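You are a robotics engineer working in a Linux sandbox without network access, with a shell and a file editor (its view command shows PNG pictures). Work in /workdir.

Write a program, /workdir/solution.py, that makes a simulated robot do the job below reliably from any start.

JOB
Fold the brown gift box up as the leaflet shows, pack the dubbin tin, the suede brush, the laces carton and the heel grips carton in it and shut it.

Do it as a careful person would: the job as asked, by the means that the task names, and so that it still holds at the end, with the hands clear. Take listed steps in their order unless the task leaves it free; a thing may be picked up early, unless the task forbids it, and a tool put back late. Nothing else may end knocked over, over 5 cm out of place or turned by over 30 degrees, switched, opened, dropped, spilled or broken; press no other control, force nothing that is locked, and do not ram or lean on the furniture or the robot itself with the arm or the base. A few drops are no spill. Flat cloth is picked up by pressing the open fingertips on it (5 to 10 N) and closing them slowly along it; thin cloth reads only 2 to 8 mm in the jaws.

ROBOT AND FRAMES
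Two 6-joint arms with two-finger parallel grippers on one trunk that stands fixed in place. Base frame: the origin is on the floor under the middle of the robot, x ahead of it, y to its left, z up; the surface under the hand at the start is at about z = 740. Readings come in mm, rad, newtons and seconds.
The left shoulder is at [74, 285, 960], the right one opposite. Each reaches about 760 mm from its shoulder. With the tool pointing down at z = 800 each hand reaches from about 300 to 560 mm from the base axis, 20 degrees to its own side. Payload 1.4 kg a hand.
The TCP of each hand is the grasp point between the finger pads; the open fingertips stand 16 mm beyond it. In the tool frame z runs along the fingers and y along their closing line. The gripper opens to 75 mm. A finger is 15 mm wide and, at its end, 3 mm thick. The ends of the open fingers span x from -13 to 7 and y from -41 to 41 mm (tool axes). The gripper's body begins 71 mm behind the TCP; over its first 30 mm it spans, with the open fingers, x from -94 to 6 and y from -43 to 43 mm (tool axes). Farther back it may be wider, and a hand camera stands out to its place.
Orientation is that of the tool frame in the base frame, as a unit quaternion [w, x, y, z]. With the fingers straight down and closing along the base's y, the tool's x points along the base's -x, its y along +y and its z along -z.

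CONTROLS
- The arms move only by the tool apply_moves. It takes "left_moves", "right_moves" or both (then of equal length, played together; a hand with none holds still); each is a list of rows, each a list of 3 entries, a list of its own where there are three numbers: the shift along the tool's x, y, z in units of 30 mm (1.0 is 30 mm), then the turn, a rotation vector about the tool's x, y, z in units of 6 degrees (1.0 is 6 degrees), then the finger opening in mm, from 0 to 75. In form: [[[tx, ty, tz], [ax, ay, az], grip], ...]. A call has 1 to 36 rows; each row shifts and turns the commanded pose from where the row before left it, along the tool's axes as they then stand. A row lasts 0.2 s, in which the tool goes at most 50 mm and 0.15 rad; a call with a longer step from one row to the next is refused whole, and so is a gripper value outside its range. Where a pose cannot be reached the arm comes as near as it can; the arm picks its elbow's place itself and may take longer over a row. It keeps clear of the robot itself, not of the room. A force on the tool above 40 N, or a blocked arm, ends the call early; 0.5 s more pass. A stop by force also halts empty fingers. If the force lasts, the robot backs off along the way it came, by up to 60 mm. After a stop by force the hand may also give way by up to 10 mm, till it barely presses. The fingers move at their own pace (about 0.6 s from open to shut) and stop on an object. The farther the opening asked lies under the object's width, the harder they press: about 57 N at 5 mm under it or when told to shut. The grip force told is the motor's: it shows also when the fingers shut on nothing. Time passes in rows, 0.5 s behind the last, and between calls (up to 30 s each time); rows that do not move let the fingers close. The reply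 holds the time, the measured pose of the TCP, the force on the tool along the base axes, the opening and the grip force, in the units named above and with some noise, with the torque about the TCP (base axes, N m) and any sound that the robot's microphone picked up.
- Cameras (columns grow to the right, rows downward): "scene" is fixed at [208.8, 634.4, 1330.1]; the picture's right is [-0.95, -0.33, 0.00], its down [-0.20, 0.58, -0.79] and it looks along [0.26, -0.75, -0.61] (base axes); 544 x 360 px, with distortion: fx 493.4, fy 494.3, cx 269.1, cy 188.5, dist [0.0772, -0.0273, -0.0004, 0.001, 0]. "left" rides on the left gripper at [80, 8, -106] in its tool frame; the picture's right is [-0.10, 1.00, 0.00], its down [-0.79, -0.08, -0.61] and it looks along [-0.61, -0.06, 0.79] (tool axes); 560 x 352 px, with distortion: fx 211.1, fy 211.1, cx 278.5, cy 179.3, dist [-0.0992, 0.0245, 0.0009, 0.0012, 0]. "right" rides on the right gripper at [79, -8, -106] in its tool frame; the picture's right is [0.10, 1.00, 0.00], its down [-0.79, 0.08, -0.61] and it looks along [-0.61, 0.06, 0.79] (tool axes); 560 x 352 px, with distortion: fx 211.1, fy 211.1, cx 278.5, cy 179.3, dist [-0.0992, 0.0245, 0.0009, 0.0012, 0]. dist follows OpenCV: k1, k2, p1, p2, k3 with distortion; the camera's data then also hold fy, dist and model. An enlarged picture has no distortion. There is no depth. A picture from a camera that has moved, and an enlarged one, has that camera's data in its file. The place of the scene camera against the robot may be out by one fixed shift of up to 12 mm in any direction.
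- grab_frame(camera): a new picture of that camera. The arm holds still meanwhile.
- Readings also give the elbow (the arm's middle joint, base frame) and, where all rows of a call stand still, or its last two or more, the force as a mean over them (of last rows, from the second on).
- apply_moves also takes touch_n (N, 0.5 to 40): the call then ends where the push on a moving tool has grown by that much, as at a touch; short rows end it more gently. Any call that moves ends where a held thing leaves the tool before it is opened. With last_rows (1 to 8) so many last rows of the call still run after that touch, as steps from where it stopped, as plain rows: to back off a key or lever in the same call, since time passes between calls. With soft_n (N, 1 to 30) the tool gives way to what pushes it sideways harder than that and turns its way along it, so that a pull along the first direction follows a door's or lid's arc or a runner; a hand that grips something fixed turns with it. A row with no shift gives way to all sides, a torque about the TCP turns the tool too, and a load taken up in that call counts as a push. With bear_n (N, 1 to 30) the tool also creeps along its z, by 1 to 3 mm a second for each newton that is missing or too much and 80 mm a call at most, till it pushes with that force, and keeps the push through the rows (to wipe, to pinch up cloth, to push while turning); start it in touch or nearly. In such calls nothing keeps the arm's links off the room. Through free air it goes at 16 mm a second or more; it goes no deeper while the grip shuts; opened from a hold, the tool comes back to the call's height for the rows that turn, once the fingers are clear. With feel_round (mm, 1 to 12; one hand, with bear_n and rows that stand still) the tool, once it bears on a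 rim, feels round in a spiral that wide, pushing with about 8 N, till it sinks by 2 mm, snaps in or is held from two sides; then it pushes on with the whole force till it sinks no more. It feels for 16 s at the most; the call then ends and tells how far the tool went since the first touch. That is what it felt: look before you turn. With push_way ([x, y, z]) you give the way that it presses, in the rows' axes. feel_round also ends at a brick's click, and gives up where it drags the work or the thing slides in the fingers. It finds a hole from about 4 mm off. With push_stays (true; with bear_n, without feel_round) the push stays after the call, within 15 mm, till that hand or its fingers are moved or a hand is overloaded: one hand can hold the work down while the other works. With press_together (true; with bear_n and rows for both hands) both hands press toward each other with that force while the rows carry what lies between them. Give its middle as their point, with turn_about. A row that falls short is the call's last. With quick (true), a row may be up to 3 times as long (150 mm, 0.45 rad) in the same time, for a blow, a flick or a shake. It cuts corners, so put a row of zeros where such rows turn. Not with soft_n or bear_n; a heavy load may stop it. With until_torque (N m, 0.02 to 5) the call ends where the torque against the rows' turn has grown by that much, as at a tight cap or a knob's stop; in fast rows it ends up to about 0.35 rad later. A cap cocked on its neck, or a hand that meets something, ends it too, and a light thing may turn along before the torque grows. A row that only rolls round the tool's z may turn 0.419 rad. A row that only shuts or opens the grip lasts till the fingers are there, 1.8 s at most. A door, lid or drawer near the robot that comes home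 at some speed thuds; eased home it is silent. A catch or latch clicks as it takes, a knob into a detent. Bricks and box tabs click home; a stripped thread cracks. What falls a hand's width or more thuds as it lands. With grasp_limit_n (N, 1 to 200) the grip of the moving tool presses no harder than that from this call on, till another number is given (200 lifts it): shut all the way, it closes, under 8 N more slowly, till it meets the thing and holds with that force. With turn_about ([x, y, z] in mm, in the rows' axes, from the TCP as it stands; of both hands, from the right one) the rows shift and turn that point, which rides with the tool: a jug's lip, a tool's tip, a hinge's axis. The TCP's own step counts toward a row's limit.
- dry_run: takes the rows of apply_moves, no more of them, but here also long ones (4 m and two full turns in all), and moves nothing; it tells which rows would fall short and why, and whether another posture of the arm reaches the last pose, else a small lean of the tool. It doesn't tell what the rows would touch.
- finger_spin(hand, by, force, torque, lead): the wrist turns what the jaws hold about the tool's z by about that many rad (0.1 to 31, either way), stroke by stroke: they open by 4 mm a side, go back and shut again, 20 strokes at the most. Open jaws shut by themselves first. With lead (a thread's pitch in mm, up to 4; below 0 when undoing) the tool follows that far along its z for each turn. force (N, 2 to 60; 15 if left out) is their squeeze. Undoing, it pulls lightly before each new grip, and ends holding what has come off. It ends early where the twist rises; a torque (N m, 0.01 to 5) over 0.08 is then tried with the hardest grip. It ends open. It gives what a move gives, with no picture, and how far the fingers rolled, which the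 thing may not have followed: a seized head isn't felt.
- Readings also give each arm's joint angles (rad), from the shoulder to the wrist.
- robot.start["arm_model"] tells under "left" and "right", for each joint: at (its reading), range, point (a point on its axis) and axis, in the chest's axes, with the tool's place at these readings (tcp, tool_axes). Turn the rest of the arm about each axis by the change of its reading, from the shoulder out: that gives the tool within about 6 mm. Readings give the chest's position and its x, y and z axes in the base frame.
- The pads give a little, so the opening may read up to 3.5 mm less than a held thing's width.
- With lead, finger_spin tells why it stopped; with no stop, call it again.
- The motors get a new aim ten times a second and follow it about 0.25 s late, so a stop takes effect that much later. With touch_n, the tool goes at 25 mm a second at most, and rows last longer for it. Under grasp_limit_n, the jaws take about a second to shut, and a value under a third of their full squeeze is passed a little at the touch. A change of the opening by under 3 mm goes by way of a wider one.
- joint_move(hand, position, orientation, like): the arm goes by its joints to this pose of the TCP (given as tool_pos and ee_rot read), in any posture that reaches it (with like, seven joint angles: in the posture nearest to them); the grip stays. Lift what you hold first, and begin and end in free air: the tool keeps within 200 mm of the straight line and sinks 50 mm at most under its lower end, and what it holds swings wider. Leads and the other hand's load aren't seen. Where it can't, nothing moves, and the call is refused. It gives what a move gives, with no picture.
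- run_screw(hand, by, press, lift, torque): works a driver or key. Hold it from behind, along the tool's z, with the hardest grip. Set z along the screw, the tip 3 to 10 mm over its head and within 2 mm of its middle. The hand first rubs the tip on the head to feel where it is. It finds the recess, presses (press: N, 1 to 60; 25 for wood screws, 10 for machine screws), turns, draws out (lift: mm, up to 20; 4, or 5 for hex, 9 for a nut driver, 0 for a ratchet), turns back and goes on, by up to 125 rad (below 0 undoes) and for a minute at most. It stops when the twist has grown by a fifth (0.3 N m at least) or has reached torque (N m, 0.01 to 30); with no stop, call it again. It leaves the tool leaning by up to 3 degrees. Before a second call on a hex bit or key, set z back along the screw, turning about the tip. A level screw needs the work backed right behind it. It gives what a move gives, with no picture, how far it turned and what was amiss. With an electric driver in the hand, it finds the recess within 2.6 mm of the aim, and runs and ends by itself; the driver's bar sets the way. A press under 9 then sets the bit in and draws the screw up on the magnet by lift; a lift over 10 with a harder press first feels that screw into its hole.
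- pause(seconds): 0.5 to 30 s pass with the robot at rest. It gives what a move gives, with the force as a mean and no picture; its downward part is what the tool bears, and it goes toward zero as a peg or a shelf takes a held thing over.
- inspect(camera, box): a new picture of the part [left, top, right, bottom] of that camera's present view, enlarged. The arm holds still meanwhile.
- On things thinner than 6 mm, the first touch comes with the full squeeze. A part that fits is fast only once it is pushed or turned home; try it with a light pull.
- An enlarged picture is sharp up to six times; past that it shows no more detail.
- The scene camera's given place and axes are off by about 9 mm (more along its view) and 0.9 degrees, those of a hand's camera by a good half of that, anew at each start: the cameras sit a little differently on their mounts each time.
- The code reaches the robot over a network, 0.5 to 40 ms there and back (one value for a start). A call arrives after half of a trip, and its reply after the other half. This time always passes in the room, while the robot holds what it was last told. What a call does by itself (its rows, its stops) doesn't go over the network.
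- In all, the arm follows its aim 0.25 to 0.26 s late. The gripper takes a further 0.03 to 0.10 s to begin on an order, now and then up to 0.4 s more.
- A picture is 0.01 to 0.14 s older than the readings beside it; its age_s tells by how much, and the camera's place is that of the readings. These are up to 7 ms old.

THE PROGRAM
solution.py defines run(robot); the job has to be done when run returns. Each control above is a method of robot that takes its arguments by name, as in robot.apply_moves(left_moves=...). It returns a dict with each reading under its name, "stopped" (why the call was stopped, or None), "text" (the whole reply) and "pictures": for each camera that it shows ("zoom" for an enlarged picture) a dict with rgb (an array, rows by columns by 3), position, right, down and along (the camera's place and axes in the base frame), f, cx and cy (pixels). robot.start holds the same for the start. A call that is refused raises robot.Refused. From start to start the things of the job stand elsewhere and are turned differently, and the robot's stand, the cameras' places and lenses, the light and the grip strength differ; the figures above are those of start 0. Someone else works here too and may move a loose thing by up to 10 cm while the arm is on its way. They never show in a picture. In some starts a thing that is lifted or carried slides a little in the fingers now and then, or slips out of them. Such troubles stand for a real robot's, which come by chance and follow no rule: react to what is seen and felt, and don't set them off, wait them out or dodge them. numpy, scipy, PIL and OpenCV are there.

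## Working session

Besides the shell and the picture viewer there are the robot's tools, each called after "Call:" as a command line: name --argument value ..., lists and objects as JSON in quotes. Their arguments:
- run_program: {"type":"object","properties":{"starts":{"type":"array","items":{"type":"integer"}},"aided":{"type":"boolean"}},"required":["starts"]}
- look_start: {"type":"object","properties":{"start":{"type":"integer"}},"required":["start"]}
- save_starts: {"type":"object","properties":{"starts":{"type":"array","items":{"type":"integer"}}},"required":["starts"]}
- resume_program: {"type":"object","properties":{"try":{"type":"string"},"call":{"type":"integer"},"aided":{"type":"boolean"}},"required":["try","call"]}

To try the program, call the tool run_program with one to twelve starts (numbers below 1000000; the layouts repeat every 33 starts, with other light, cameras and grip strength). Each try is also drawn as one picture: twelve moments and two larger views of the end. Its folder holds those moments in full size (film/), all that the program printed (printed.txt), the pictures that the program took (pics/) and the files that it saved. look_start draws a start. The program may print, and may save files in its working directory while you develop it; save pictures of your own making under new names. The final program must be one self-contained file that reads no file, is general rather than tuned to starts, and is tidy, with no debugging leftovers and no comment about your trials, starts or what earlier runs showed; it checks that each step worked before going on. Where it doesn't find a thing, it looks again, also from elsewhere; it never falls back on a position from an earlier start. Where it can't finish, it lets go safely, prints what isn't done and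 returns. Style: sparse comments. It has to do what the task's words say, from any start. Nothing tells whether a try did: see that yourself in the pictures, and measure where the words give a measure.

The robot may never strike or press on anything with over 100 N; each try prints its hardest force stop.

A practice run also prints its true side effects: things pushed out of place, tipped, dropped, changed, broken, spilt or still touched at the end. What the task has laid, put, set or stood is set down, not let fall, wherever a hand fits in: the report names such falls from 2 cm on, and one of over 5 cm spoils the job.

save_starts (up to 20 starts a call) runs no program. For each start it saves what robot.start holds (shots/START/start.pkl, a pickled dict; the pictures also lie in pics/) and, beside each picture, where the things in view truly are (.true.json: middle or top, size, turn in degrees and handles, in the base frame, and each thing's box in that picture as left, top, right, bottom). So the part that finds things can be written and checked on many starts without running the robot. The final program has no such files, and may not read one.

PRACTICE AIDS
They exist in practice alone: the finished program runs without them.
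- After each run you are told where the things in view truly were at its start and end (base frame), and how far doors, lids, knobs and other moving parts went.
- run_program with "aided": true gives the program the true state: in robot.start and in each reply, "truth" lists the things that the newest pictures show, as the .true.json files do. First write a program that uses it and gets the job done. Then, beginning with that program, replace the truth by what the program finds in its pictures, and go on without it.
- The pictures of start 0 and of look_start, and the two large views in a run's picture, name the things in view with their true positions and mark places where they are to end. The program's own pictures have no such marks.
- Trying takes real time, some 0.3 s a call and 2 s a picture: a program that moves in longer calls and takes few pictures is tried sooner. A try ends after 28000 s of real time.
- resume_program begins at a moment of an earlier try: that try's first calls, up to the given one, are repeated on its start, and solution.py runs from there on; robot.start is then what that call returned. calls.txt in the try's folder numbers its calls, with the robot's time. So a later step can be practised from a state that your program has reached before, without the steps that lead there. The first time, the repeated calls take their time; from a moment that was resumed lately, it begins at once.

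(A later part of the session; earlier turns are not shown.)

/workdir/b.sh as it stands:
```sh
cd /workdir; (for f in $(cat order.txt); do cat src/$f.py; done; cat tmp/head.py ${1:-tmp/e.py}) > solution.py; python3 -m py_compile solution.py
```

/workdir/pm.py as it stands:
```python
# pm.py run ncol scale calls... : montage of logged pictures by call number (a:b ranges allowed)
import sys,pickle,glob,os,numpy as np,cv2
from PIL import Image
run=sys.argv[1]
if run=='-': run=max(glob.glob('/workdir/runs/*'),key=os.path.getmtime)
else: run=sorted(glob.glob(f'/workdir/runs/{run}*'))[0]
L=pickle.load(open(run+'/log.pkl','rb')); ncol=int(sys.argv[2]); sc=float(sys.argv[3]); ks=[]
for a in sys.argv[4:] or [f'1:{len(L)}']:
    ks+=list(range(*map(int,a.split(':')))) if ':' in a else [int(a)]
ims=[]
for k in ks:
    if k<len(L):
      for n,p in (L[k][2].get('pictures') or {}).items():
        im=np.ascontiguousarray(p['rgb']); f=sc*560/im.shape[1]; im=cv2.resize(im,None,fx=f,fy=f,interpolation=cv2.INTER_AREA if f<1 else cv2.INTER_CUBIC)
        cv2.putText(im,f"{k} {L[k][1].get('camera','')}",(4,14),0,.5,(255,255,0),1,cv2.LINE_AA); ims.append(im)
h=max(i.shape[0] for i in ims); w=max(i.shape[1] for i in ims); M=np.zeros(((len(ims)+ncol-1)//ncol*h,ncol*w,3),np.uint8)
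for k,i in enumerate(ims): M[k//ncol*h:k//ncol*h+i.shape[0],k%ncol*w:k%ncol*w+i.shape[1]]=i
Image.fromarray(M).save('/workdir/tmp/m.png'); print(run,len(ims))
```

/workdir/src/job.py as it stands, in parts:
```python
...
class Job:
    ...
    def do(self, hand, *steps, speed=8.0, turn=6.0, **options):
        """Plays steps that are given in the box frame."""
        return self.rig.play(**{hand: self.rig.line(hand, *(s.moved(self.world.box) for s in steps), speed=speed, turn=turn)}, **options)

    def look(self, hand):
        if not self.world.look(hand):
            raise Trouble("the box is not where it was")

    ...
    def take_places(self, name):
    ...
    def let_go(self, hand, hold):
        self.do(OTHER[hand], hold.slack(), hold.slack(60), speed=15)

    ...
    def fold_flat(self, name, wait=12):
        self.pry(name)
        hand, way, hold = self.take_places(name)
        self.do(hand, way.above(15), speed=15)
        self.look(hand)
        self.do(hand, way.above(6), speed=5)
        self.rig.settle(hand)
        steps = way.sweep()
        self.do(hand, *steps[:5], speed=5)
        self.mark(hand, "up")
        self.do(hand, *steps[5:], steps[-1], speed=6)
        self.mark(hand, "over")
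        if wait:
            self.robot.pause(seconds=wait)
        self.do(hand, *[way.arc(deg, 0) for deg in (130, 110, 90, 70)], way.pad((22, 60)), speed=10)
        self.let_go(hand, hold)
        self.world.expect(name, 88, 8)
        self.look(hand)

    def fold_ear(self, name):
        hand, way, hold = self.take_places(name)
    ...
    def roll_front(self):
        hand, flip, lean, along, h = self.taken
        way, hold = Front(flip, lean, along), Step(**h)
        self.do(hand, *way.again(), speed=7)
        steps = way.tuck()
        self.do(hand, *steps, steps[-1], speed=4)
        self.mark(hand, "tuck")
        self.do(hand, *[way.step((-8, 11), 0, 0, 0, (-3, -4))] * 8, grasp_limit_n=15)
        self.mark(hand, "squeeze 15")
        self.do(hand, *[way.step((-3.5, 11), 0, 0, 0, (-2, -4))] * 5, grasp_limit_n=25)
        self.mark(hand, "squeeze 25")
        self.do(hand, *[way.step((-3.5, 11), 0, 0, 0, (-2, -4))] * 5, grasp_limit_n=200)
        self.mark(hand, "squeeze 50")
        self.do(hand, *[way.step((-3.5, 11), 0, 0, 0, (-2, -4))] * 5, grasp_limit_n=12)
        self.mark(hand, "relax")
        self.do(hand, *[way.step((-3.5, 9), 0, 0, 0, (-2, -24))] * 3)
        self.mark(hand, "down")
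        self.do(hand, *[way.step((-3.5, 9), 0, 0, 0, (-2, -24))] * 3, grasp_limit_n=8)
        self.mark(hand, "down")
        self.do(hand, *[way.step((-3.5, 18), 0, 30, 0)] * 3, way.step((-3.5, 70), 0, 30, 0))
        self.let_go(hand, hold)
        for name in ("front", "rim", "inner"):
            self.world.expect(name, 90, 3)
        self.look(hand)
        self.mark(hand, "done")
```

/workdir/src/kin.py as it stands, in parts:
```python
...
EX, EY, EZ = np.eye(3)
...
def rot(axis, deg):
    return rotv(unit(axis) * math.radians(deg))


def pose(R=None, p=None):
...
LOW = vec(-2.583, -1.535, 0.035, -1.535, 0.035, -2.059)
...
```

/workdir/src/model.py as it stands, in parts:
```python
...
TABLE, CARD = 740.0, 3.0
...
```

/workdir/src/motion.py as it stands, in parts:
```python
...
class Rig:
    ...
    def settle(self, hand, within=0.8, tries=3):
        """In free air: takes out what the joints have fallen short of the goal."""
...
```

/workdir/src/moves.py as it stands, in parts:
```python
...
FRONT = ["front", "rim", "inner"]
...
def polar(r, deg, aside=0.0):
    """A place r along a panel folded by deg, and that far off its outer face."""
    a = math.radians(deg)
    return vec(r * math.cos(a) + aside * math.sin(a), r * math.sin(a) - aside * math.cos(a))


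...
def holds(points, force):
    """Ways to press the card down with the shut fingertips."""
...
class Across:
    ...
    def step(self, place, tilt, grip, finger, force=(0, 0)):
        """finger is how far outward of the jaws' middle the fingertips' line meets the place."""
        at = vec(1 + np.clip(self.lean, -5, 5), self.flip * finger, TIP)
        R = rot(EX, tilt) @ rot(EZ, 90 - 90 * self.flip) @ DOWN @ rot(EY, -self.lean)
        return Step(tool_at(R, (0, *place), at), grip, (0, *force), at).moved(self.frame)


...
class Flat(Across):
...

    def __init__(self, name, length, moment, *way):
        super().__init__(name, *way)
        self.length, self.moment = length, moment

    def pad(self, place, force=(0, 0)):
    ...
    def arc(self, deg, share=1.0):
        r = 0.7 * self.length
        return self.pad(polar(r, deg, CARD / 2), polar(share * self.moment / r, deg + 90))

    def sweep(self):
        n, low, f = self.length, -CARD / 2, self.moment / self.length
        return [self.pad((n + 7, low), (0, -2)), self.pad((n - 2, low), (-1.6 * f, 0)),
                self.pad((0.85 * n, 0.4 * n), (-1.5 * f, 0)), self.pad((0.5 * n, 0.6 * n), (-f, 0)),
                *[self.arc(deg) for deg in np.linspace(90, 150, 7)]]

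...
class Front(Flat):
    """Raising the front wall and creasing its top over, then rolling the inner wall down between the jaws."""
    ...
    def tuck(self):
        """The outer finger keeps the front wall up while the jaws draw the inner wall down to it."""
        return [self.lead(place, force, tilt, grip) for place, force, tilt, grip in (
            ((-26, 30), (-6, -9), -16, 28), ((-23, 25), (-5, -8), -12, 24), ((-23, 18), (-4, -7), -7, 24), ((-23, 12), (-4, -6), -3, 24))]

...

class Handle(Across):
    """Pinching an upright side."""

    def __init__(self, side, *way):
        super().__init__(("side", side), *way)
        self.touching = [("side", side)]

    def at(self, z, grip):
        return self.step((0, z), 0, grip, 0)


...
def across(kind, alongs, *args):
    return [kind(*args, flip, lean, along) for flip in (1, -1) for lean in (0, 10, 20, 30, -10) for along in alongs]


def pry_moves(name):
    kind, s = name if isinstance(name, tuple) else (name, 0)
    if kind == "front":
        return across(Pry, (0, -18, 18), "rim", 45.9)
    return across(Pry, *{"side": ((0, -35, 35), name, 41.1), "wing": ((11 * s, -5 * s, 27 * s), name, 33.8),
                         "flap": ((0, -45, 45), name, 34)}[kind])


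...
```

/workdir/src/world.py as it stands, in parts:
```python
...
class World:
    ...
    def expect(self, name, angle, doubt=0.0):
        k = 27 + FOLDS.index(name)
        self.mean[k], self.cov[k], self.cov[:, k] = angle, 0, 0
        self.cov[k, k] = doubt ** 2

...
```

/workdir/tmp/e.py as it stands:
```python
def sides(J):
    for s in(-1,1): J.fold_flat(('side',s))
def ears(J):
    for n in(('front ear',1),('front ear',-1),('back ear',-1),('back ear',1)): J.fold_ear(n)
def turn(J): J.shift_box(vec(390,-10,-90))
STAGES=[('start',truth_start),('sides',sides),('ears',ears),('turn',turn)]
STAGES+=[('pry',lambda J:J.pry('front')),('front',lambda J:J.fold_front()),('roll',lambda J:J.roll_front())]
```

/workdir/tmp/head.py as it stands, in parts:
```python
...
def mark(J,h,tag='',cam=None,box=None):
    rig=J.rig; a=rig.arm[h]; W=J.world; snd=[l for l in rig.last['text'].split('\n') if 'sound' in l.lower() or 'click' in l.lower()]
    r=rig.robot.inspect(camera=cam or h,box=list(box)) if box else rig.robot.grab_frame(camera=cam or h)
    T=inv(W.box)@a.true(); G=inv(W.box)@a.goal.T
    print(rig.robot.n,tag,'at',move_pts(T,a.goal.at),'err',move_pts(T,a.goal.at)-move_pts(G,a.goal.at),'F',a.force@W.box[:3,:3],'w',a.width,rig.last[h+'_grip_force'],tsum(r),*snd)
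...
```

Call:
resume_program --try "049_start4" --call 205 --aided true

```text
start 4: the program ran to its end; ended at 417 s after 21 calls; force stops 0; side effects: none; picture: runs/051_start4/film.png
truly, at the start (base frame, mm): brown gift box middle [369.0, -44.0, 741.0], turned -91.0 degrees; dubbin tin middle [432.0, 230.0, 751.0], turned 20.0 degrees; brown gift box inside top [370.0, -44.0, 743.0], turned -91.0 degrees; suede brush middle [327.0, 188.0, 753.0], turned 8.0 degrees; laces carton middle [494.0, -262.0, 749.0], turned 38.0 degrees; heel grips carton middle [277.0, -295.0, 749.0], turned 24.0 degrees; brown gift box right front ear middle [275.0, -165.0, 741.0], turned to -0.0 degrees (shut 90.0, open 0.0); brown gift box right side middle [366.0, -168.0, 741.0], turned to 0.0 degrees (shut 90.0, open 0.0); brown gift box front wall middle [279.0, -43.0, 741.0], turned to -0.0 degrees (shut 90.0, open 0.0); brown gift box wall top middle [255.0, -42.0, 741.0], turned to -0.0 degrees (shut 90.0, open 0.0); brown gift box inner wall middle [230.0, -41.0, 741.0], turned to 0.0 degrees (shut 90.0, open 0.0); brown gift box left front ear middle [280.0, 80.0, 741.0], turned to -0.0 degrees (shut 90.0, open 0.0); brown gift box right back ear middle [455.0, -169.0, 741.0], turned to 0.0 degrees (shut 90.0, open 0.0); brown gift box left side middle [371.0, 79.0, 741.0], turned to 0.0 degrees (shut 90.0, open 0.0); brown gift box back wall middle [458.0, -46.0, 741.0], turned to -0.0 degrees (shut 90.0, open 0.0); brown gift box left back ear middle [460.0, 77.0, 741.0], turned to 0.0 degrees (shut 90.0, open 0.0)
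truly, at the end (base frame, mm): brown gift box middle [387.0, 6.0, 742.0], turned -178.0 degrees; dubbin tin middle [432.0, 230.0, 751.0], turned 20.0 degrees; brown gift box inside top [387.0, 5.0, 743.0], turned -178.0 degrees; suede brush middle [327.0, 188.0, 753.0], turned 8.0 degrees; laces carton middle [449.0, -316.0, 749.0], turned 74.0 degrees; heel grips carton middle [277.0, -295.0, 749.0], turned 24.0 degrees; brown gift box inner wall middle [385.0, 81.0, 794.0], turned to 35.6 degrees (shut 90.0, open 0.0); brown gift box wall top middle [385.0, 100.0, 779.0], turned to 57.6 degrees (shut 90.0, open 0.0); brown gift box front wall middle [385.0, 88.0, 758.0], turned to 51.5 degrees (shut 90.0, open 0.0); brown gift box right front ear middle [309.0, 72.0, 765.0], turned to 82.8 degrees (shut 90.0, open 0.0); brown gift box left front ear middle [461.0, 75.0, 765.0], turned to 85.0 degrees (shut 90.0, open 0.0); brown gift box right side middle [284.0, 3.0, 763.0], turned to 84.5 degrees (shut 90.0, open 0.0); brown gift box left side middle [490.0, 9.0, 763.0], turned to 85.8 degrees (shut 90.0, open 0.0); brown gift box right back ear middle [310.0, -63.0, 765.0], turned to 83.6 degrees (shut 90.0, open 0.0); brown gift box left back ear middle [468.0, -58.0, 765.0], turned to 83.3 degrees (shut 90.0, open 0.0); brown gift box back wall middle [390.0, -83.0, 742.0], turned to 0.0 degrees (shut 90.0, open 0.0)
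truly, parts that move: brown gift box right front ear turns from 90 (shut) to 0 (open) degrees: -0 at the start, -0 to 94.2 on the way, 82.8 at the end; brown gift box right side turns from 90 (shut) to 0 (open) degrees: 0 at the start, 0 to 90 on the way, 84.5 at the end; brown gift box front wall turns from 90 (shut) to 0 (open) degrees: -0 at the start, -0 to 90.7 on the way, 51.5 at the end; brown gift box wall top turns from 90 (shut) to 0 (open) degrees: -0 at the start, -0 to 97.8 on the way, 57.6 at the end; brown gift box inner wall turns from 90 (shut) to 0 (open) degrees: 0 at the start, 0 to 63.8 on the way, 35.6 at the end; brown gift box left front ear turns from 90 (shut) to 0 (open) degrees: -0 at the start, -0 to 94.2 on the way, 85 at the end; brown gift box right back ear turns from 90 (shut) to 0 (open) degrees: 0 at the start, 0 to 83.7 on the way, 83.6 at the end; brown gift box left side turns from 90 (shut) to 0 (open) degrees: 0 at the start, 0 to 90.1 on the way, 85.8 at the end
resumed front 205
209 tuck at [-40.4   5.6  22.6] err [4.1 5.6 9.1] F [-8.2 -6.2  9. ] w 24.6 3.8 box[392, -5, 741]y-89t0 wt=98 iw=44 fw=90 Rbe=84 Lfe=90 Rfe=90 Lbe=83 Rs=90 Ls=90
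211 squeeze 15 at [-55.5   5.4  20.5] err [4.  5.4 8. ] F [-8.4 -5.7  7.9] w 18.7 9.4 box[392, -5, 741]y-89t0 wt=98 iw=58 fw=90 Rbe=84 Lfe=90 Rfe=90 Lbe=83 Rs=90 Ls=90
213 squeeze 25 at [-57.5   6.7  20.6] err [6.5 6.7 8.1] F [3.8 5.4 6.5] w 17.8 21.0 box[392, -5, 741]y-89t0 wt=97 iw=60 fw=89 Rbe=84 Lfe=90 Rfe=90 Lbe=83 Rs=90 Ls=90
215 squeeze 50 at [-57.6   7.1  20.5] err [6.4 7.1 8. ] F [1.5 3.3 5.7] w 17.0 51.1 box[392, -5, 741]y-89t0 wt=95 iw=64 fw=89 Rbe=84 Lfe=90 Rfe=90 Lbe=83 Rs=90 Ls=90
217 relax at [-57.9   7.2  20.6] err [6.1 7.2 8.1] F [2.3 4.6 6.2] w 17.4 12.3 box[392, -5, 741]y-89t0 wt=95 iw=64 fw=88 Rbe=84 Lfe=90 Rfe=90 Lbe=83 Rs=90 Ls=90
219 down at [-59.4   4.9  14.7] err [4.6 4.9 4.2] F [-2.6 -2.1 28.9] w 17.6 13.8 box[392, -5, 741]y-89t0 wt=95 iw=64 fw=88 Rbe=84 Lfe=90 Rfe=90 Lbe=83 Rs=90 Ls=90
221 down at [-57.7   6.   11.4] err [6.3 6.  0.9] F [-0.9  0.2 28.1] w 20.4 12.0 box[392, -5, 741]y-89t0 iw=64 fw=88 wt=95 Rbe=84 Lfe=90 Rfe=90 Lbe=83 Rs=90 Ls=90
224 look left True q=0.41 n=146 box[387, 6, 742]y-88t0 iw=36 wt=58 fw=52 Rfe=83 Lfe=85 Rs=84 Ls=86 Rbe=84 Lbe=83
225 done at [-63.5  -0.9  71.8] err [-8.9 -2.3 -2.9] F [-0.4 -1.2 -5.3] w 30.2 0.0 box[387, 6, 742]y-88t0 iw=36 wt=58 fw=52 Rfe=83 Lfe=85 Rs=84 Ls=86 Rbe=84 Lbe=83
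CKPT roll call 226
```

```bash
cd /workdir; python3 - <<'E'
p='src/job.py'; s=open(p).read()
a=s.index("        self.do(hand, *[way.step((-8, 11)"); b=s.index("        self.do(hand, *[way.step((-3.5, 18), 0, 30, 0)] * 3")
s=s[:a]+'''        self.do(hand, way.step((-12, 6), 0, 27, 0, (-3, 0)), *[way.step((-3.5, 7), 0, 0, 0, (0, 0))] * 8, grasp_limit_n=25)
        self.mark(hand, "squeeze 25")
        self.do(hand, *[way.step((-3.5, 7), 0, 0, 0)] * 5, grasp_limit_n=200)
        self.mark(hand, "squeeze 50")
        self.do(hand, *[way.step((-3.5, 7), 0, 0, 0)] * 5, grasp_limit_n=12)
        self.mark(hand, "relax")
        self.do(hand, *[way.step((-3.5, 5), 0, 0, 0, (0, -24))] * 3)
        self.mark(hand, "down")
        self.do(hand, *[way.step((-3.5, 5), 0, 0, 0, (0, -24))] * 3, grasp_limit_n=8)
        self.mark(hand, "down")
        self.do(hand, *[way.step((-3.5, 7), 0, 0, 0)] * 5, grasp_limit_n=4)
        self.mark(hand, "relax")
        self.do(hand, *[way.step((-3.5, 7), 0, 12, 0)] * 5, grasp_limit_n=200)
        self.mark(hand, "12")
'''+s[b:]
open(p,'w').write(s)
p='src/moves.py'; s=open(p).read()
s=s.replace('''((-23, 25), (-5, -8), -12, 24), ((-23, 18), (-4, -7), -7, 24), ((-23, 12), (-4, -6), -3, 24))]''','''((-25, 24), (-5, -14), -10, 27), ((-25, 14), (-4, -22), -4, 27), ((-25, 5), (-3, -24), 0, 27))]''')
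open(p,'w').write(s)
E
sh b.sh
```

```text
(no output)
```

Call:
resume_program --try "049_start4" --call 205 --aided true

```text
start 4: the program ran to its end; ended at 419 s after 22 calls; force stops 0; side effects: none; picture: runs/052_start4/film.png
truly, at the start (base frame, mm): brown gift box middle [369.0, -44.0, 741.0], turned -91.0 degrees; dubbin tin middle [432.0, 230.0, 751.0], turned 20.0 degrees; brown gift box inside top [370.0, -44.0, 743.0], turned -91.0 degrees; suede brush middle [327.0, 188.0, 753.0], turned 8.0 degrees; laces carton middle [494.0, -262.0, 749.0], turned 38.0 degrees; heel grips carton middle [277.0, -295.0, 749.0], turned 24.0 degrees; brown gift box right front ear middle [275.0, -165.0, 741.0], turned to -0.0 degrees (shut 90.0, open 0.0); brown gift box right side middle [366.0, -168.0, 741.0], turned to 0.0 degrees (shut 90.0, open 0.0); brown gift box front wall middle [279.0, -43.0, 741.0], turned to -0.0 degrees (shut 90.0, open 0.0); brown gift box wall top middle [255.0, -42.0, 741.0], turned to -0.0 degrees (shut 90.0, open 0.0); brown gift box inner wall middle [230.0, -41.0, 741.0], turned to 0.0 degrees (shut 90.0, open 0.0); brown gift box left front ear middle [280.0, 80.0, 741.0], turned to -0.0 degrees (shut 90.0, open 0.0); brown gift box right back ear middle [455.0, -169.0, 741.0], turned to 0.0 degrees (shut 90.0, open 0.0); brown gift box left side middle [371.0, 79.0, 741.0], turned to 0.0 degrees (shut 90.0, open 0.0); brown gift box back wall middle [458.0, -46.0, 741.0], turned to -0.0 degrees (shut 90.0, open 0.0); brown gift box left back ear middle [460.0, 77.0, 741.0], turned to 0.0 degrees (shut 90.0, open 0.0)
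truly, at the end (base frame, mm): brown gift box middle [392.0, -3.0, 741.0], turned -179.0 degrees; dubbin tin middle [432.0, 230.0, 751.0], turned 20.0 degrees; brown gift box inside top [392.0, -4.0, 743.0], turned -179.0 degrees; suede brush middle [327.0, 188.0, 753.0], turned 8.0 degrees; laces carton middle [449.0, -316.0, 749.0], turned 74.0 degrees; heel grips carton middle [277.0, -295.0, 749.0], turned 24.0 degrees; brown gift box wall top middle [391.0, 62.0, 785.0], turned to 78.2 degrees (shut 90.0, open 0.0); brown gift box inner wall middle [391.0, 58.0, 765.0], turned to 100.7 degrees (shut 90.0, open 0.0); brown gift box front wall middle [391.0, 65.0, 763.0], turned to 89.5 degrees (shut 90.0, open 0.0); brown gift box back wall middle [393.0, -92.0, 742.0], turned to 0.0 degrees (shut 90.0, open 0.0); brown gift box right back ear middle [315.0, -71.0, 763.0], turned to 83.7 degrees (shut 90.0, open 0.0); brown gift box left back ear middle [470.0, -68.0, 763.0], turned to 83.4 degrees (shut 90.0, open 0.0); brown gift box right side middle [290.0, -4.0, 763.0], turned to 89.0 degrees (shut 90.0, open 0.0); brown gift box left side middle [494.0, -1.0, 763.0], turned to 89.2 degrees (shut 90.0, open 0.0); brown gift box lid middle [394.0, -176.0, 742.0], turned to -0.1 degrees (shut 90.0, open 0.0); brown gift box right lid wing middle [281.0, -180.0, 742.0], turned to 0.0 degrees (shut 90.0, open 0.0)
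truly, parts that move: brown gift box right front ear turns from 90 (shut) to 0 (open) degrees: -0 at the start, -0 to 94.2 on the way, 89.5 at the end; brown gift box right side turns from 90 (shut) to 0 (open) degrees: 0 at the start, 0 to 90.4 on the way, 89 at the end; brown gift box front wall turns from 90 (shut) to 0 (open) degrees: -0 at the start, -0 to 90.7 on the way, 89.5 at the end; brown gift box wall top turns from 90 (shut) to 0 (open) degrees: -0 at the start, -0 to 97.7 on the way, 78.2 at the end; brown gift box inner wall turns from 90 (shut) to 0 (open) degrees: 0 at the start, 0 to 109.7 on the way, 100.7 at the end; brown gift box left front ear turns from 90 (shut) to 0 (open) degrees: -0 at the start, -0 to 94.2 on the way, 89.5 at the end; brown gift box right back ear turns from 90 (shut) to 0 (open) degrees: 0 at the start, 0 to 83.7 on the way, 83.7 at the end; brown gift box left side turns from 90 (shut) to 0 (open) degrees: 0 at the start, 0 to 90.4 on the way, 89.2 at the end
resumed front 205
208 tuck at [-39.    4.2  -0.3] err [ 3.5  4.2 -6.8] F [-6.2 -3.2 21.1] w 27.5 4.2 box[391, -5, 741]y-89t0 iw=56 fw=90 wt=98 Rbe=84 Lfe=91 Rfe=91 Lbe=83 Rs=90 Ls=90
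210 squeeze 25 at [-59.7   6.6   3.4] err [ 4.3  6.6 -5.1] F [ 5.2  7.6 -1.8] w 18.5 20.1 box[392, -4, 742]y-89t0 iw=87 fw=88 wt=80 bw=1 Rbe=84 Lfe=90 Rfe=90 Lbe=83 Rs=90 Ls=90
212 squeeze 50 at [-63.8   5.9   3.2] err [ 0.2  5.9 -5.3] F [ 4.8  7.5 -2.8] w 8.4 51.2 box[392, -4, 742]y-89t0 fw=90 iw=110 wt=70 bw=1 Rbe=84 Lfe=90 Rfe=90 Lbe=83 Rs=89
214 relax at [-63.8   6.2   2.6] err [ 0.2  6.2 -5.9] F [ 4.8  6.  -3.7] w 9.0 13.2 box[392, -4, 741]y-89t0 fw=90 iw=109 wt=71 bw=1 Rbe=84 Lfe=90 Rfe=90 Lbe=83 Rs=89
216 down at [-65.1   5.9  -0.7] err [-1.1  5.9 -7.2] F [-0.9 -3.2 24.2] w 9.0 13.3 box[392, -4, 741]y-89t0 fw=90 iw=106 wt=75 bw=1 Rbe=84 Lfe=90 Rfe=90 Lbe=83 Rs=89
218 down at [-65.    5.8  -0.7] err [-1.   5.8 -7.2] F [-2.7 -3.7 25.3] w 9.0 10.2 box[392, -4, 741]y-89t0 fw=90 iw=105 wt=75 bw=1 Rbe=84 Lfe=90 Rfe=90 Lbe=83 Rs=89
220 relax at [-65.1   4.6   2.8] err [-1.1  4.6 -5.7] F [ 2.5  1.2 -4.2] w 9.2 5.4 box[391, -4, 742]y-89t0 fw=90 iw=105 wt=75 bw=1 Rbe=84 Lfe=90 Rfe=90 Lbe=83 Rs=89
222 12 at [-66.1   0.8   3.8] err [-2.1  0.8 -4.7] F [ 0.7  0.8 -3.9] w 12.4 0.5 box[391, -3, 741]y-89t0 fw=90 iw=102 wt=77 bw=1 Rbe=84 Rfe=90 Lfe=90 Lbe=83 Rs=89
225 look left False q=0.33 n=132 box[392, -3, 741]y-89t0 wt=78 iw=101 fw=90 Rbe=84 Rfe=90 Lfe=90 Lbe=83 Rs=89 Ls=89
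226 done at [-67.9  -2.   68.4] err [-6.6 -0.8 -3.1] F [ 0.9 -0.1 -3.2] w 30.0 0.1 box[392, -3, 741]y-89t0 wt=78 iw=101 fw=90 Rbe=84 Rfe=90 Lfe=90 Lbe=83 Rs=89 Ls=89
CKPT roll call 227
```

```bash
cd /workdir; cat > tmp/t1.py <<'E'
import pickle,glob,sys
L=pickle.load(open(sorted(glob.glob('runs/'+sys.argv[1]+'*'))[0]+'/log.pkl','rb'))
for k,l in enumerate(L):
    if l[2]:
        x=[s for s in l[2]['text'].split('\n') if not s.startswith(('left_','right_','clock','chest'))]
        if x or set(l[2])-{'text'} and 'sound' in l[2]: print(k,l[0],x)
print(L[-1][2].keys())
E
./py tmp/t1.py 052 | cut -c1-300; ./py pm.py 052 2 1.3 208 212 222 226
```

```text
206 apply_moves ["left joints allow a turn about the tool's z of: [2.618, -1.396]"]
207 apply_moves ["left joints allow a turn about the tool's z of: [2.793, -1.396]"]
208 grab_frame ['taken']
209 apply_moves ["left joints allow a turn about the tool's z of: [2.618, -1.396]"]
210 grab_frame ['taken']
211 apply_moves ["left joints allow a turn about the tool's z of: [2.618, -1.396]"]
212 grab_frame ['taken']
213 apply_moves ["left joints allow a turn about the tool's z of: [2.618, -1.396]"]
214 grab_frame ['taken']
215 apply_moves ["left joints allow a turn about the tool's z of: [2.618, -1.396]"]
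216 grab_frame ['taken']
217 apply_moves ["left joints allow a turn about the tool's z of: [2.618, -1.396]"]
218 grab_frame ['taken']
219 apply_moves ["left joints allow a turn about the tool's z of: [2.618, -1.396]"]
220 grab_frame ['taken']
221 apply_moves ["left joints allow a turn about the tool's z of: [2.618, -1.396]"]
222 grab_frame ['taken']
223 apply_moves ["left joints allow a turn about the tool's z of: [2.618, -1.396]"]
224 apply_moves ["right joints allow a turn about the tool's z of: [0.698, -3.491]"]
225 grab_frame ['taken']
226 grab_frame ['taken']
dict_keys(['stopped', 'text', 'clock', 'left_tool_pos', 'left_ee_rot', 'left_ft_force', 'left_mean force', 'left_ft_torque', 'left_gripper_width', 'left_grip_force', 'left_joint angles', 'left_elbow', 'right_tool_pos', 'right_ee_rot', 'right_ft_force', 'right_mean force', 'right_ft_torque', 'right_g
/workdir/runs/052_start4 4
```

View /workdir/tmp/m.png

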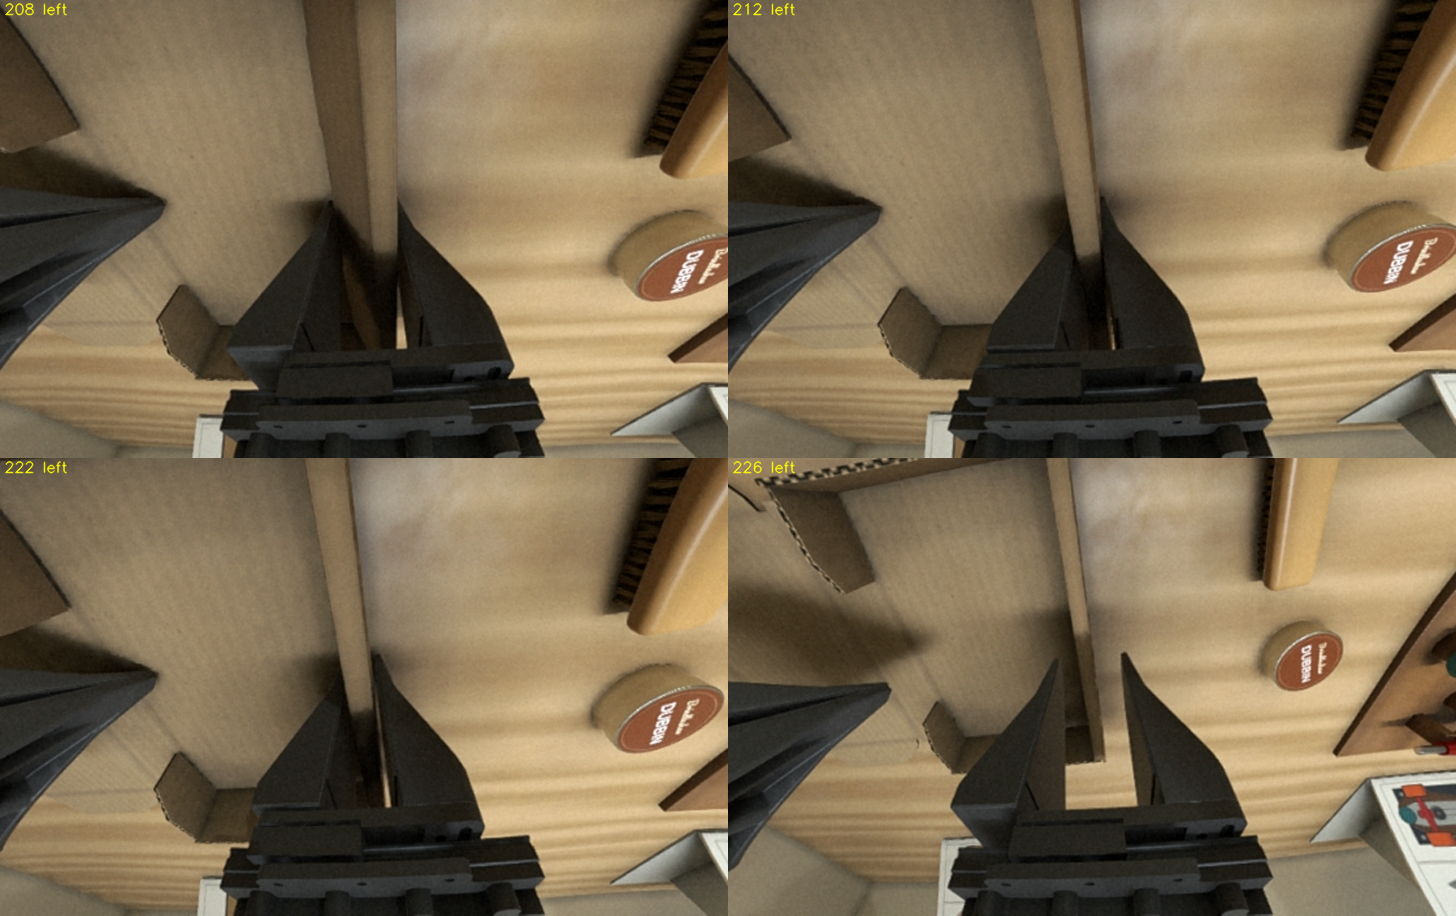

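```bash
cd /workdir; cat >> tmp/e.py <<'E'
def seat(J):
    hand, flip, lean, along, h = J.taken
    way=Front(flip,lean,along)
    J.do(hand,way.step((-5.5,56),0,0,0),way.step((-5.5,52),0,0,0)); J.rig.settle(hand)
    for f in (8,16,24,32):
        J.do(hand,*[way.step((-5.5,45),0,0,0,(0,-f))]*3,speed=3); J.mark(hand,f'press {f}')
    J.do(hand,way.step((-5.5,45),0,0,0),way.step((-5.5,90),0,0,0)); J.mark(hand,'up')
STAGES+=[('seat',seat)]
E
sh b.sh
```

```text
(no output)
```

Call:
resume_program --try "052_start4" --call 227 --aided true

```text
start 4: the program ran to its end; ended at 433 s after 15 calls; force stops 0; side effects: none; picture: runs/053_start4/film.png
truly, at the start (base frame, mm): brown gift box middle [369.0, -44.0, 741.0], turned -91.0 degrees; dubbin tin middle [432.0, 230.0, 751.0], turned 20.0 degrees; brown gift box inside top [370.0, -44.0, 743.0], turned -91.0 degrees; suede brush middle [327.0, 188.0, 753.0], turned 8.0 degrees; laces carton middle [494.0, -262.0, 749.0], turned 38.0 degrees; heel grips carton middle [277.0, -295.0, 749.0], turned 24.0 degrees; brown gift box right front ear middle [275.0, -165.0, 741.0], turned to -0.0 degrees (shut 90.0, open 0.0); brown gift box right side middle [366.0, -168.0, 741.0], turned to 0.0 degrees (shut 90.0, open 0.0); brown gift box front wall middle [279.0, -43.0, 741.0], turned to -0.0 degrees (shut 90.0, open 0.0); brown gift box wall top middle [255.0, -42.0, 741.0], turned to -0.0 degrees (shut 90.0, open 0.0); brown gift box inner wall middle [230.0, -41.0, 741.0], turned to 0.0 degrees (shut 90.0, open 0.0); brown gift box left front ear middle [280.0, 80.0, 741.0], turned to -0.0 degrees (shut 90.0, open 0.0); brown gift box right back ear middle [455.0, -169.0, 741.0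], turned to 0.0 degrees (shut 90.0, open 0.0); brown gift box left side middle [371.0, 79.0, 741.0], turned to 0.0 degrees (shut 90.0, open 0.0); brown gift box back wall middle [458.0, -46.0, 741.0], turned to -0.0 degrees (shut 90.0, open 0.0); brown gift box left back ear middle [460.0, 77.0, 741.0], turned to 0.0 degrees (shut 90.0, open 0.0)
truly, at the end (base frame, mm): brown gift box middle [392.0, -2.0, 742.0], turned -179.0 degrees; dubbin tin middle [432.0, 230.0, 751.0], turned 20.0 degrees; brown gift box inside top [392.0, -4.0, 743.0], turned -179.0 degrees; suede brush middle [327.0, 188.0, 753.0], turned 8.0 degrees; laces carton middle [449.0, -316.0, 749.0], turned 74.0 degrees; heel grips carton middle [277.0, -295.0, 749.0], turned 24.0 degrees; brown gift box wall top middle [391.0, 63.0, 784.0], turned to 94.3 degrees (shut 90.0, open 0.0); brown gift box front wall middle [390.0, 66.0, 763.0], turned to 89.3 degrees (shut 90.0, open 0.0); brown gift box inner wall middle [391.0, 59.0, 763.0], turned to 84.7 degrees (shut 90.0, open 0.0); brown gift box back wall middle [393.0, -91.0, 742.0], turned to 0.0 degrees (shut 90.0, open 0.0); brown gift box right back ear middle [315.0, -70.0, 763.0], turned to 83.7 degrees (shut 90.0, open 0.0); brown gift box left back ear middle [470.0, -68.0, 763.0], turned to 83.4 degrees (shut 90.0, open 0.0); brown gift box right side middle [290.0, -3.0, 763.0], turned to 89.7 degrees (shut 90.0, open 0.0); brown gift box left side middle [493.0, 0.0, 763.0], turned to 89.7 degrees (shut 90.0, open 0.0); brown gift box lid middle [394.0, -175.0, 742.0], turned to -0.0 degrees (shut 90.0, open 0.0); brown gift box right lid wing middle [281.0, -180.0, 742.0], turned to 0.0 degrees (shut 90.0, open 0.0)
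truly, parts that move: brown gift box right front ear turns from 90 (shut) to 0 (open) degrees: -0 at the start, -0 to 94.2 on the way, 89.5 at the end; brown gift box right side turns from 90 (shut) to 0 (open) degrees: 0 at the start, 0 to 90.4 on the way, 89.7 at the end; brown gift box front wall turns from 90 (shut) to 0 (open) degrees: -0 at the start, -0 to 90.7 on the way, 89.3 at the end; brown gift box wall top turns from 90 (shut) to 0 (open) degrees: -0 at the start, -0 to 97.7 on the way, 94.3 at the end; brown gift box inner wall turns from 90 (shut) to 0 (open) degrees: 0 at the start, 0 to 109.7 on the way, 84.7 at the end; brown gift box left front ear turns from 90 (shut) to 0 (open) degrees: -0 at the start, -0 to 94.2 on the way, 89.5 at the end; brown gift box right back ear turns from 90 (shut) to 0 (open) degrees: 0 at the start, 0 to 83.7 on the way, 83.7 at the end; brown gift box left side turns from 90 (shut) to 0 (open) degrees: 0 at the start, 0 to 90.4 on the way, 89.7 at the end
resumed roll 227
233 press 8 at [-58.9   3.4  43.7] err [ 3.1  3.4 -2.8] F [ 1.5  3.2 10.3] w 0.0 38.0 box[392, -3, 741]y-89t0 wt=82 iw=97 fw=89 Rfe=90 Lfe=90 Rbe=84 Lbe=83 Rs=89 Ls=89 heard: click, click
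235 press 16 at [-58.9   3.6  40.8] err [ 3.1  3.6 -5.7] F [-0.1 -1.5 17. ] w 0.0 37.6 box[392, -2, 741]y-89t0 wt=87 iw=92 fw=90 Rfe=90 Lfe=90 Rbe=84 Lbe=83 Rs=89 Ls=89
237 press 24 at [-58.8   3.7  39.8] err [ 3.2  3.7 -6.7] F [-0.7 -3.3 24.1] w 0.0 37.2 box[392, -2, 741]y-89t0 wt=91 iw=88 fw=90 Rfe=90 Lfe=90 Rbe=84 Lbe=83 Rs=89 Ls=89
239 press 32 at [-61.2   0.4  34. ] err [  0.8   0.4 -12.5] F [ 0.7 -0.5 30.3] w 0.0 37.5 box[392, -2, 741]y-89t0 wt=94 iw=85 fw=90 Rfe=90 Lfe=90 Rbe=84 Lbe=83 Rs=90 Ls=90
241 up at [-62.4  -2.3  90.2] err [-0.4 -2.3 -1.3] F [-0.5 -2.  -4.4] w 0.0 37.5 box[392, -2, 742]y-89t0 wt=94 fw=89 iw=85 Rbe=84 Lbe=83 Rfe=90 Lfe=90 Rs=90 Ls=90
CKPT seat call 242
```

```bash
cd /workdir
python3 - <<'E'
p='src/moves.py'; s=open(p).read()
s=s.replace('''    def __init__(self, name, length, moment, *way):
        super().__init__(name, *way)
        self.length, self.moment = length, moment
''','''    def __init__(self, name, length, moment, *way):
        super().__init__(name, *way)
        self.length, self.moment, self.last = length, moment, 105 if name == "flap" else 150
''')
s=s.replace("*[self.arc(deg) for deg in np.linspace(90, 150, 7)]]","*[self.arc(deg) for deg in np.linspace(90, self.last, 7)]]")
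s=s.replace('''class Handle(Across):''','''class Back(Across):
    """Raising the back wall by the far end of the lid."""

    def __init__(self, *way):
        super().__init__("back", *way)
        self.touching = ["back", "lid", "flap"]

    def pad(self, place, force=(0, 0), tilt=-12):
        return self.step(place, tilt, 70, 35, force)

    def above(self, z):
        return self.pad((196, z))

    def sweep(self):
        return [self.pad((196, 4)), self.pad((182, 4), (-3, 0)),
                *[self.pad(polar(r, deg), polar(f, way)) for r, deg, f, way in (
                    (180, 10, 3.5, 165), (174, 22, 3, 165), (166, 34, 3, 165), (158, 46, 2.5, 165), (150, 58, 2.3, 165),
                    (145, 72, 2.2, 170), (143, 88, 2.2, 180))],
                *[self.pad(polar(100, 90 + deg, CARD / 2) + (0, 43), polar(3.1, 180 + deg)) for deg in (10, 22, 34, 44)]]

    def back(self):
        return [self.pad(p) for p in ((-30, 140), (20, 150), (75, 145), (80, 205))]

    def sample(self):
        return [self.above(45), *self.sweep()[::3], self.back()[-1]]


class Handle(Across):''')
s=s.replace('''    if kind == "front":
        return across(Front''','''    if kind == "back":
        return across(Back, (0, -45, 45)), holds(product((-35, -10), (-50, 0, 50)), (2, 0, -16))
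    if kind == "front":
        return across(Front''')
open(p,'w').write(s)
p='src/job.py'; s=open(p).read()
s=s.replace("for deg in (130, 110, 90, 70)], way.pad((22, 60)), speed=10)","for deg in range(way.last - 20, 40 if name == 'flap' else 60, -20)], way.pad((22, 60)), speed=10)")
s=s.replace("self.world.expect(name, 88, 8)\n        self.look(hand)\n\n    def fold_ear","self.world.expect(name, 56 if name == 'flap' else 86, 8)\n        self.look(hand)\n        self.mark(hand, 'done')\n\n    def fold_ear")
s+='''
    def fold_back(self):
        hand, way, hold = self.take_places("back")
        self.do(hand, way.above(20), speed=15)
        self.rig.settle(hand)
        steps = way.sweep()
        for part in (steps[:3], steps[3:6], steps[6:9], steps[9:]):
            self.do(hand, *part, speed=10)
            self.mark(hand, "sweep")
        self.robot.pause(seconds=10)
        self.do(hand, *way.back(), speed=20)
        self.let_go(hand, hold)
        self.world.expect("back", 52, 5)
        self.world.expect("lid", 22, 6)
        self.look(hand)
        self.mark(hand, "done")
'''
open(p,'w').write(s)
E
cat >> tmp/e.py <<'E'
def true_items(J):
    seen={}
    for c in('scene',):
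        for t in J.robot.grab_frame(camera=c)['truth']:
            if t['name'] in('dubbin tin','suede brush','laces carton','heel grips carton'): seen[t['name']]=t
    print({k:(t['centre'],t['yaw']) for k,t in seen.items()})
    J.blocks=[(pose(rot(EZ,t['yaw']),t['centre']),np.array([-.5,.5])[:,None]*t['size']) for t in seen.values()]
def wing1(J):
    true_items(J); J.fold_flat(('wing',1),25)
STAGES+=[('wing1',wing1),('wing2',lambda J:J.fold_flat(('wing',-1),25)),('flap',lambda J:J.fold_flat('flap',3)),('back',lambda J:J.fold_back())]
E
sh b.sh
```

```text
(no output)
```

Call:
resume_program --try "053_start4" --call 242 --aided true

```text
start 4: the program ran to its end; ended at 572 s after 79 calls; force stops 0; side effects: none; picture: runs/054_start4/film.png
truly, at the start (base frame, mm): brown gift box middle [369.0, -44.0, 741.0], turned -91.0 degrees; dubbin tin middle [432.0, 230.0, 751.0], turned 20.0 degrees; brown gift box inside top [370.0, -44.0, 743.0], turned -91.0 degrees; suede brush middle [327.0, 188.0, 753.0], turned 8.0 degrees; laces carton middle [494.0, -262.0, 749.0], turned 38.0 degrees; heel grips carton middle [277.0, -295.0, 749.0], turned 24.0 degrees; brown gift box right front ear middle [275.0, -165.0, 741.0], turned to -0.0 degrees (shut 90.0, open 0.0); brown gift box right side middle [366.0, -168.0, 741.0], turned to 0.0 degrees (shut 90.0, open 0.0); brown gift box front wall middle [279.0, -43.0, 741.0], turned to -0.0 degrees (shut 90.0, open 0.0); brown gift box wall top middle [255.0, -42.0, 741.0], turned to -0.0 degrees (shut 90.0, open 0.0); brown gift box inner wall middle [230.0, -41.0, 741.0], turned to 0.0 degrees (shut 90.0, open 0.0); brown gift box left front ear middle [280.0, 80.0, 741.0],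 turned to -0.0 degrees (shut 90.0, open 0.0); brown gift box right back ear middle [455.0, -169.0, 741.0], turned to 0.0 degrees (shut 90.0, open 0.0); brown gift box left side middle [371.0, 79.0, 741.0], turned to 0.0 degrees (shut 90.0, open 0.0); brown gift box back wall middle [458.0, -46.0, 741.0], turned to -0.0 degrees (shut 90.0, open 0.0); brown gift box left back ear middle [460.0, 77.0, 741.0], turned to 0.0 degrees (shut 90.0, open 0.0)
truly, at the end (base frame, mm): brown gift box middle [381.0, 0.0, 742.0], turned 176.0 degrees; dubbin tin middle [432.0, 230.0, 751.0], turned 20.0 degrees; brown gift box inside top [380.0, -1.0, 743.0], turned 176.0 degrees; suede brush middle [327.0, 188.0, 753.0], turned 8.0 degrees; laces carton middle [449.0, -316.0, 749.0], turned 74.0 degrees; brown gift box right lid wing middle [257.0, -168.0, 745.0], turned to 14.1 degrees (shut 90.0, open 0.0); brown gift box right back ear middle [299.0, -61.0, 763.0], turned to 83.6 degrees (shut 90.0, open 0.0); brown gift box lid middle [370.0, -172.0, 741.0], turned to 0.0 degrees (shut 90.0, open 0.0); brown gift box back wall middle [375.0, -89.0, 742.0], turned to -0.0 degrees (shut 90.0, open 0.0); brown gift box lid flap middle [365.0, -252.0, 742.0], turned to 0.3 degrees (shut 90.0, open 0.0); skate wheel middle [292.0, 377.0, 776.0], turned 0.0 degrees; brown gift box right side middle [279.0, 7.0, 763.0], turned to 89.7 degrees (shut 90.0, open 0.0); thumb nut middle [373.0, 362.0, 756.0], turned -90.0 degrees; brown gift box left back ear middle [454.0, -71.0, 763.0], turned to 83.3 degrees (shut 90.0, open 0.0); skate wheel middle [292.0, 457.0, 776.0], turned 0.0 degrees; brown gift box left lid wing middle [473.0, -182.0, 756.0], turned to 66.8 degrees (shut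 90.0, open 0.0)
truly, parts that move: brown gift box right front ear turns from 90 (shut) to 0 (open) degrees: -0 at the start, -0 to -0 on the way, -0 at the end; brown gift box right side turns from 90 (shut) to 0 (open) degrees: 0 at the start, 0 to 89.7 on the way, 89.7 at the end; brown gift box front wall turns from 90 (shut) to 0 (open) degrees: -0 at the start, -0 to 89.6 on the way, 89.3 at the end; brown gift box wall top turns from 90 (shut) to 0 (open) degrees: -0 at the start, -0 to 94.3 on the way, 94.2 at the end; brown gift box inner wall turns from 90 (shut) to 0 (open) degrees: 0 at the start, 0 to 100.7 on the way, 84.8 at the end; brown gift box left front ear turns from 90 (shut) to 0 (open) degrees: -0 at the start, -0 to -0 on the way, -0 at the end; brown gift box right back ear turns from 90 (shut) to 0 (open) degrees: 0 at the start, 0 to 83.7 on the way, 83.6 at the end; brown gift box left side turns from 90 (shut) to 0 (open) degrees: 0 at the start, 0 to 89.7 on the way, 89.7 at the end
2, 742]y-89t0 Lbe=83 Ls=90 Rbe=84
   slant -2.5 span 17.0 outward -2.7 10.9
256 tipped at [169.2  71.3  -4.4] err [ 1.2 -8.7 -7.4] F [-0.5  2.7 16.8] w 40.5 0.1 box[392, -2, 742]y-89t0 Lw=1 Lbe=83 Ls=90 Rbe=84 iw=85 wt=94
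260 look right True q=0.51 n=94 box[389, -1, 742]y-90t0 Lw=1 Lbe=83 Ls=90 Rbe=84
   slant -4.2 span 13.2 outward 1.9 6.3
268 tipped at [169.7  80.3  -4.6] err [ 1.7 -3.5 -7.6] F [-0.5  4.5 15. ] w 38.4 0.0 box[389, -2, 742]y270t0 Lw=10 Lbe=83 Ls=90 Rbe=84 iw=85
272 look right True q=0.51 n=91 box[384, 0, 742]y268t0 Lw=10 Lbe=83 Ls=90 Rbe=84
   slant -5.9 span 5.1 outward 2.4 1.4
280 tipped at [168.8  88.6  -4.7] err [ 0.8 -3.3 -7.7] F [-2.1  5.2 13.2] w 31.9 12.9 box[384, 0, 742]y268t0 Lw=32 Lbe=83 Ls=90 Rbe=84
way ('wing', 1) right 8.9 {'flip': 1, 'lean': -10, 'last': 150} [135. -50.   3.] [ 0.4  0.4 -0.8]
284 look right True q=0.57 n=121 box[378, 3, 741]y266t0 Lw=11 Lbe=83 Ls=90 Rbe=84
288 look right True q=0.41 n=101 box[379, 2, 742]y266t0 Lw=11 Rbe=84 Lbe=83 Rs=90 Ls=90 iw=85
294 up at [168.4  80.8  22.5] err [  0.4 -17.7  -2.6] F [ 1.3 10.1 -2.2] w 32.1 2.5 box[379, 2, 742]y266t0 Lw=124 Rbe=84 Lbe=83 Rs=90 Ls=90 iw=85
296 over at [177.2  27.6   1.8] err [  9.2 -49.6 -12.8] F [0.2 5.6 1.8] w 31.5 0.1 box[379, 2, 742]y266t0 Rbe=84 Lw=79 Lbe=83 Rs=90 Ls=90 iw=85
300 look right True q=0.50 n=140 box[380, 1, 742]y266t0 Lw=67 Rbe=84 Lbe=83 Rs=90 Ls=90 wt=94
301 done at [170.9 116.2  64.3] err [ 2.5 -2.   1.4] F [-0.9 -3.2 -2.6] w 31.7 0.1 box[380, 1, 742]y266t0 Lw=67 Rbe=84 Lbe=83 Rs=90 Ls=90 wt=94
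CKPT wing1 call 302
pry ('wing', -1) (9.9, 'right') 1 0 [168.  -97.    1.5]
306 look right True q=0.45 n=141 box[380, 1, 742]y266t0 Rbe=84 Rs=90 Lw=67 Lbe=83 iw=85
308 look right True q=0.41 n=124 box[380, 1, 742]y266t0 Rbe=84 Rs=90 Lbe=83 Lw=67 iw=85
   slant -2.5 span 17.6 outward -0.5 8.6
316 tipped at [167.2 -80.3   1. ] err [-0.8 -0.9 -2. ] F [ 1.9 -3.9 21.3] w 46.2 9.3 box[379, 1, 742]y266t0 Rw=36 Rbe=84 Rs=90 Lbe=83 Lw=67 iw=85 wt=94
TROUBLE no way to reach the ('wing', -1) ["    STAGES+=[('wing1',wing1),('wing2',lambda J:J.fold_flat(('wing',-1),25)),('flap',lambda J:J.fold_flat('flap',3)),('back',lambda J:J.fold_back())]", '  File "solution.py", line 1255, in fold_flat', '                      ~~~~~~~~~~~~~~~~^^^^^^', '    raise Trouble(f"no way to reach the {name}")']
box[381, 0, 742]y266t0 Rw=14 Rbe=84 Rs=90 Lbe=83 Lw=67 iw=85
box[381, 0, 742]y266t0 Rw=14 Rbe=84 Rs=90 Lbe=83 Lw=67
box[381, 0, 742]y266t0 Rw=14 Rbe=84 Rs=90 Lbe=83 Lw=67
```

```bash
cd /workdir; cat tmp/map.py; cat lib.py | head -30
```

```text
from lib import *
from multiprocessing import Pool
class A(Arm):
    def __init__(s,h): s.hand=h; s.offset=np.zeros(6)
arms={h:A(h) for h in HANDS}
OPS=[('side',-1),('side',1),('front ear',-1),('front ear',1),('back ear',-1),('back ear',1),'front',('wing',-1),('wing',1),'flap']
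ONLY=eval(sys.argv[4]) if len(sys.argv)>4 else range(10)
MV={}
for i,n in enumerate(OPS):
    ways,held=fold_moves(n)
    for w in ways: w.keys=w.sample()
    ang={m:85. for m in OPS[:i]}
    if i>6: ang.update(rim=90,inner=90)
    MV[n]=ways,held,ang,(None if 'ear' in n[0] else pry_moves(n))
def ev(p):
    B=World.box_at(p); out=''
    for i,n in enumerate(OPS):
        if i not in ONLY: continue
        ways,held,ang,pry=MV[n]; room=Room(B,ang,[])
        b=choose(arms,B,ways,held,room)
        out+='.' if not b else '?' if pry and not choose_one(arms,B,pry,room) else b[1][0].upper() if b[0]>4 else b[1][0]
        if i in(1,5,6): out+=' '
    return out
if __name__=='__main__':
    TH=eval(sys.argv[1]); XS=eval(sys.argv[2]); YS=eval(sys.argv[3])
    P=[(x,y,t) for t in TH for x in XS for y in YS]
    with Pool(2) as pool: R=dict(zip(P,pool.map(ev,P,4)))
    print('ops: Rs Ls | Rfe Lfe Rbe Lbe | front | Rw Lw flap ; columns y=',YS)
    for t in TH:
        for x in XS: print(f'{t:4d} {x}','   '.join(R[x,y,t] for y in YS))
import sys,pickle,time,glob,os,json; sys.path.insert(0,'/workdir')
for _f in open('/workdir/order.txt').read().split(): exec(compile(open(f'/workdir/src/{_f}.py').read(),_f,'exec'))
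from dev import *
from PIL import Image
def rdpose(r,h):
    w,x,y,z=r[h+'_ee_rot']; return pose(Rotation.from_quat([x,y,z,w]).as_matrix(),r[h+'_tool_pos'])
def draw(v,cam,angles,im=None,col=(0,255,255),sc=1):
    im=cv2.resize(v.rgb,None,fx=sc,fy=sc,interpolation=cv2.INTER_CUBIC) if im is None else im
    s=Sight(v,cam,angles,1)
    for p,f,c in zip(s.px,s.face,s.crease):
        cv2.circle(im,tuple((((p+.5)*sc-.5)*16).astype(int).tolist()),int(16*1.0),(255,0,0) if f else (0,0,255) if c else col,-1,cv2.LINE_AA,4)
    return im
def sheet(ims,ncol,fn='/workdir/tmp/m.png'):
    h=max(i.shape[0] for i in ims); w=max(i.shape[1] for i in ims); nr=(len(ims)+ncol-1)//ncol
    M=np.zeros((nr*h,ncol*w,3),np.uint8)
    for k,i in enumerate(ims): M[k//ncol*h:k//ncol*h+i.shape[0],k%ncol*w:k%ncol*w+i.shape[1]]=i
    Image.fromarray(M).save(fn)
def hand_views(L):
    last=None
    for i,(n,kw,r,C) in enumerate(L):
        if 'left_tool_pos' in r: last=r
        if n in('grab_frame','inspect') and kw['camera']!='scene':
            h=kw['camera']; v=View(list(r['pictures'].values())[0]); T=rdpose(last,h)
            v.mask=finger_mask(v,T,last[h+'_gripper_width'])
            yield i,h,v,T,last,r,C
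def shot_truth(s):
    T={}
    for c in('scene','left','right'):
        d=json.load(open(f'/workdir/shots/{s}/pics/000_{c}.true.json'))
        for t in d['things']: T[t['name']]=t
```

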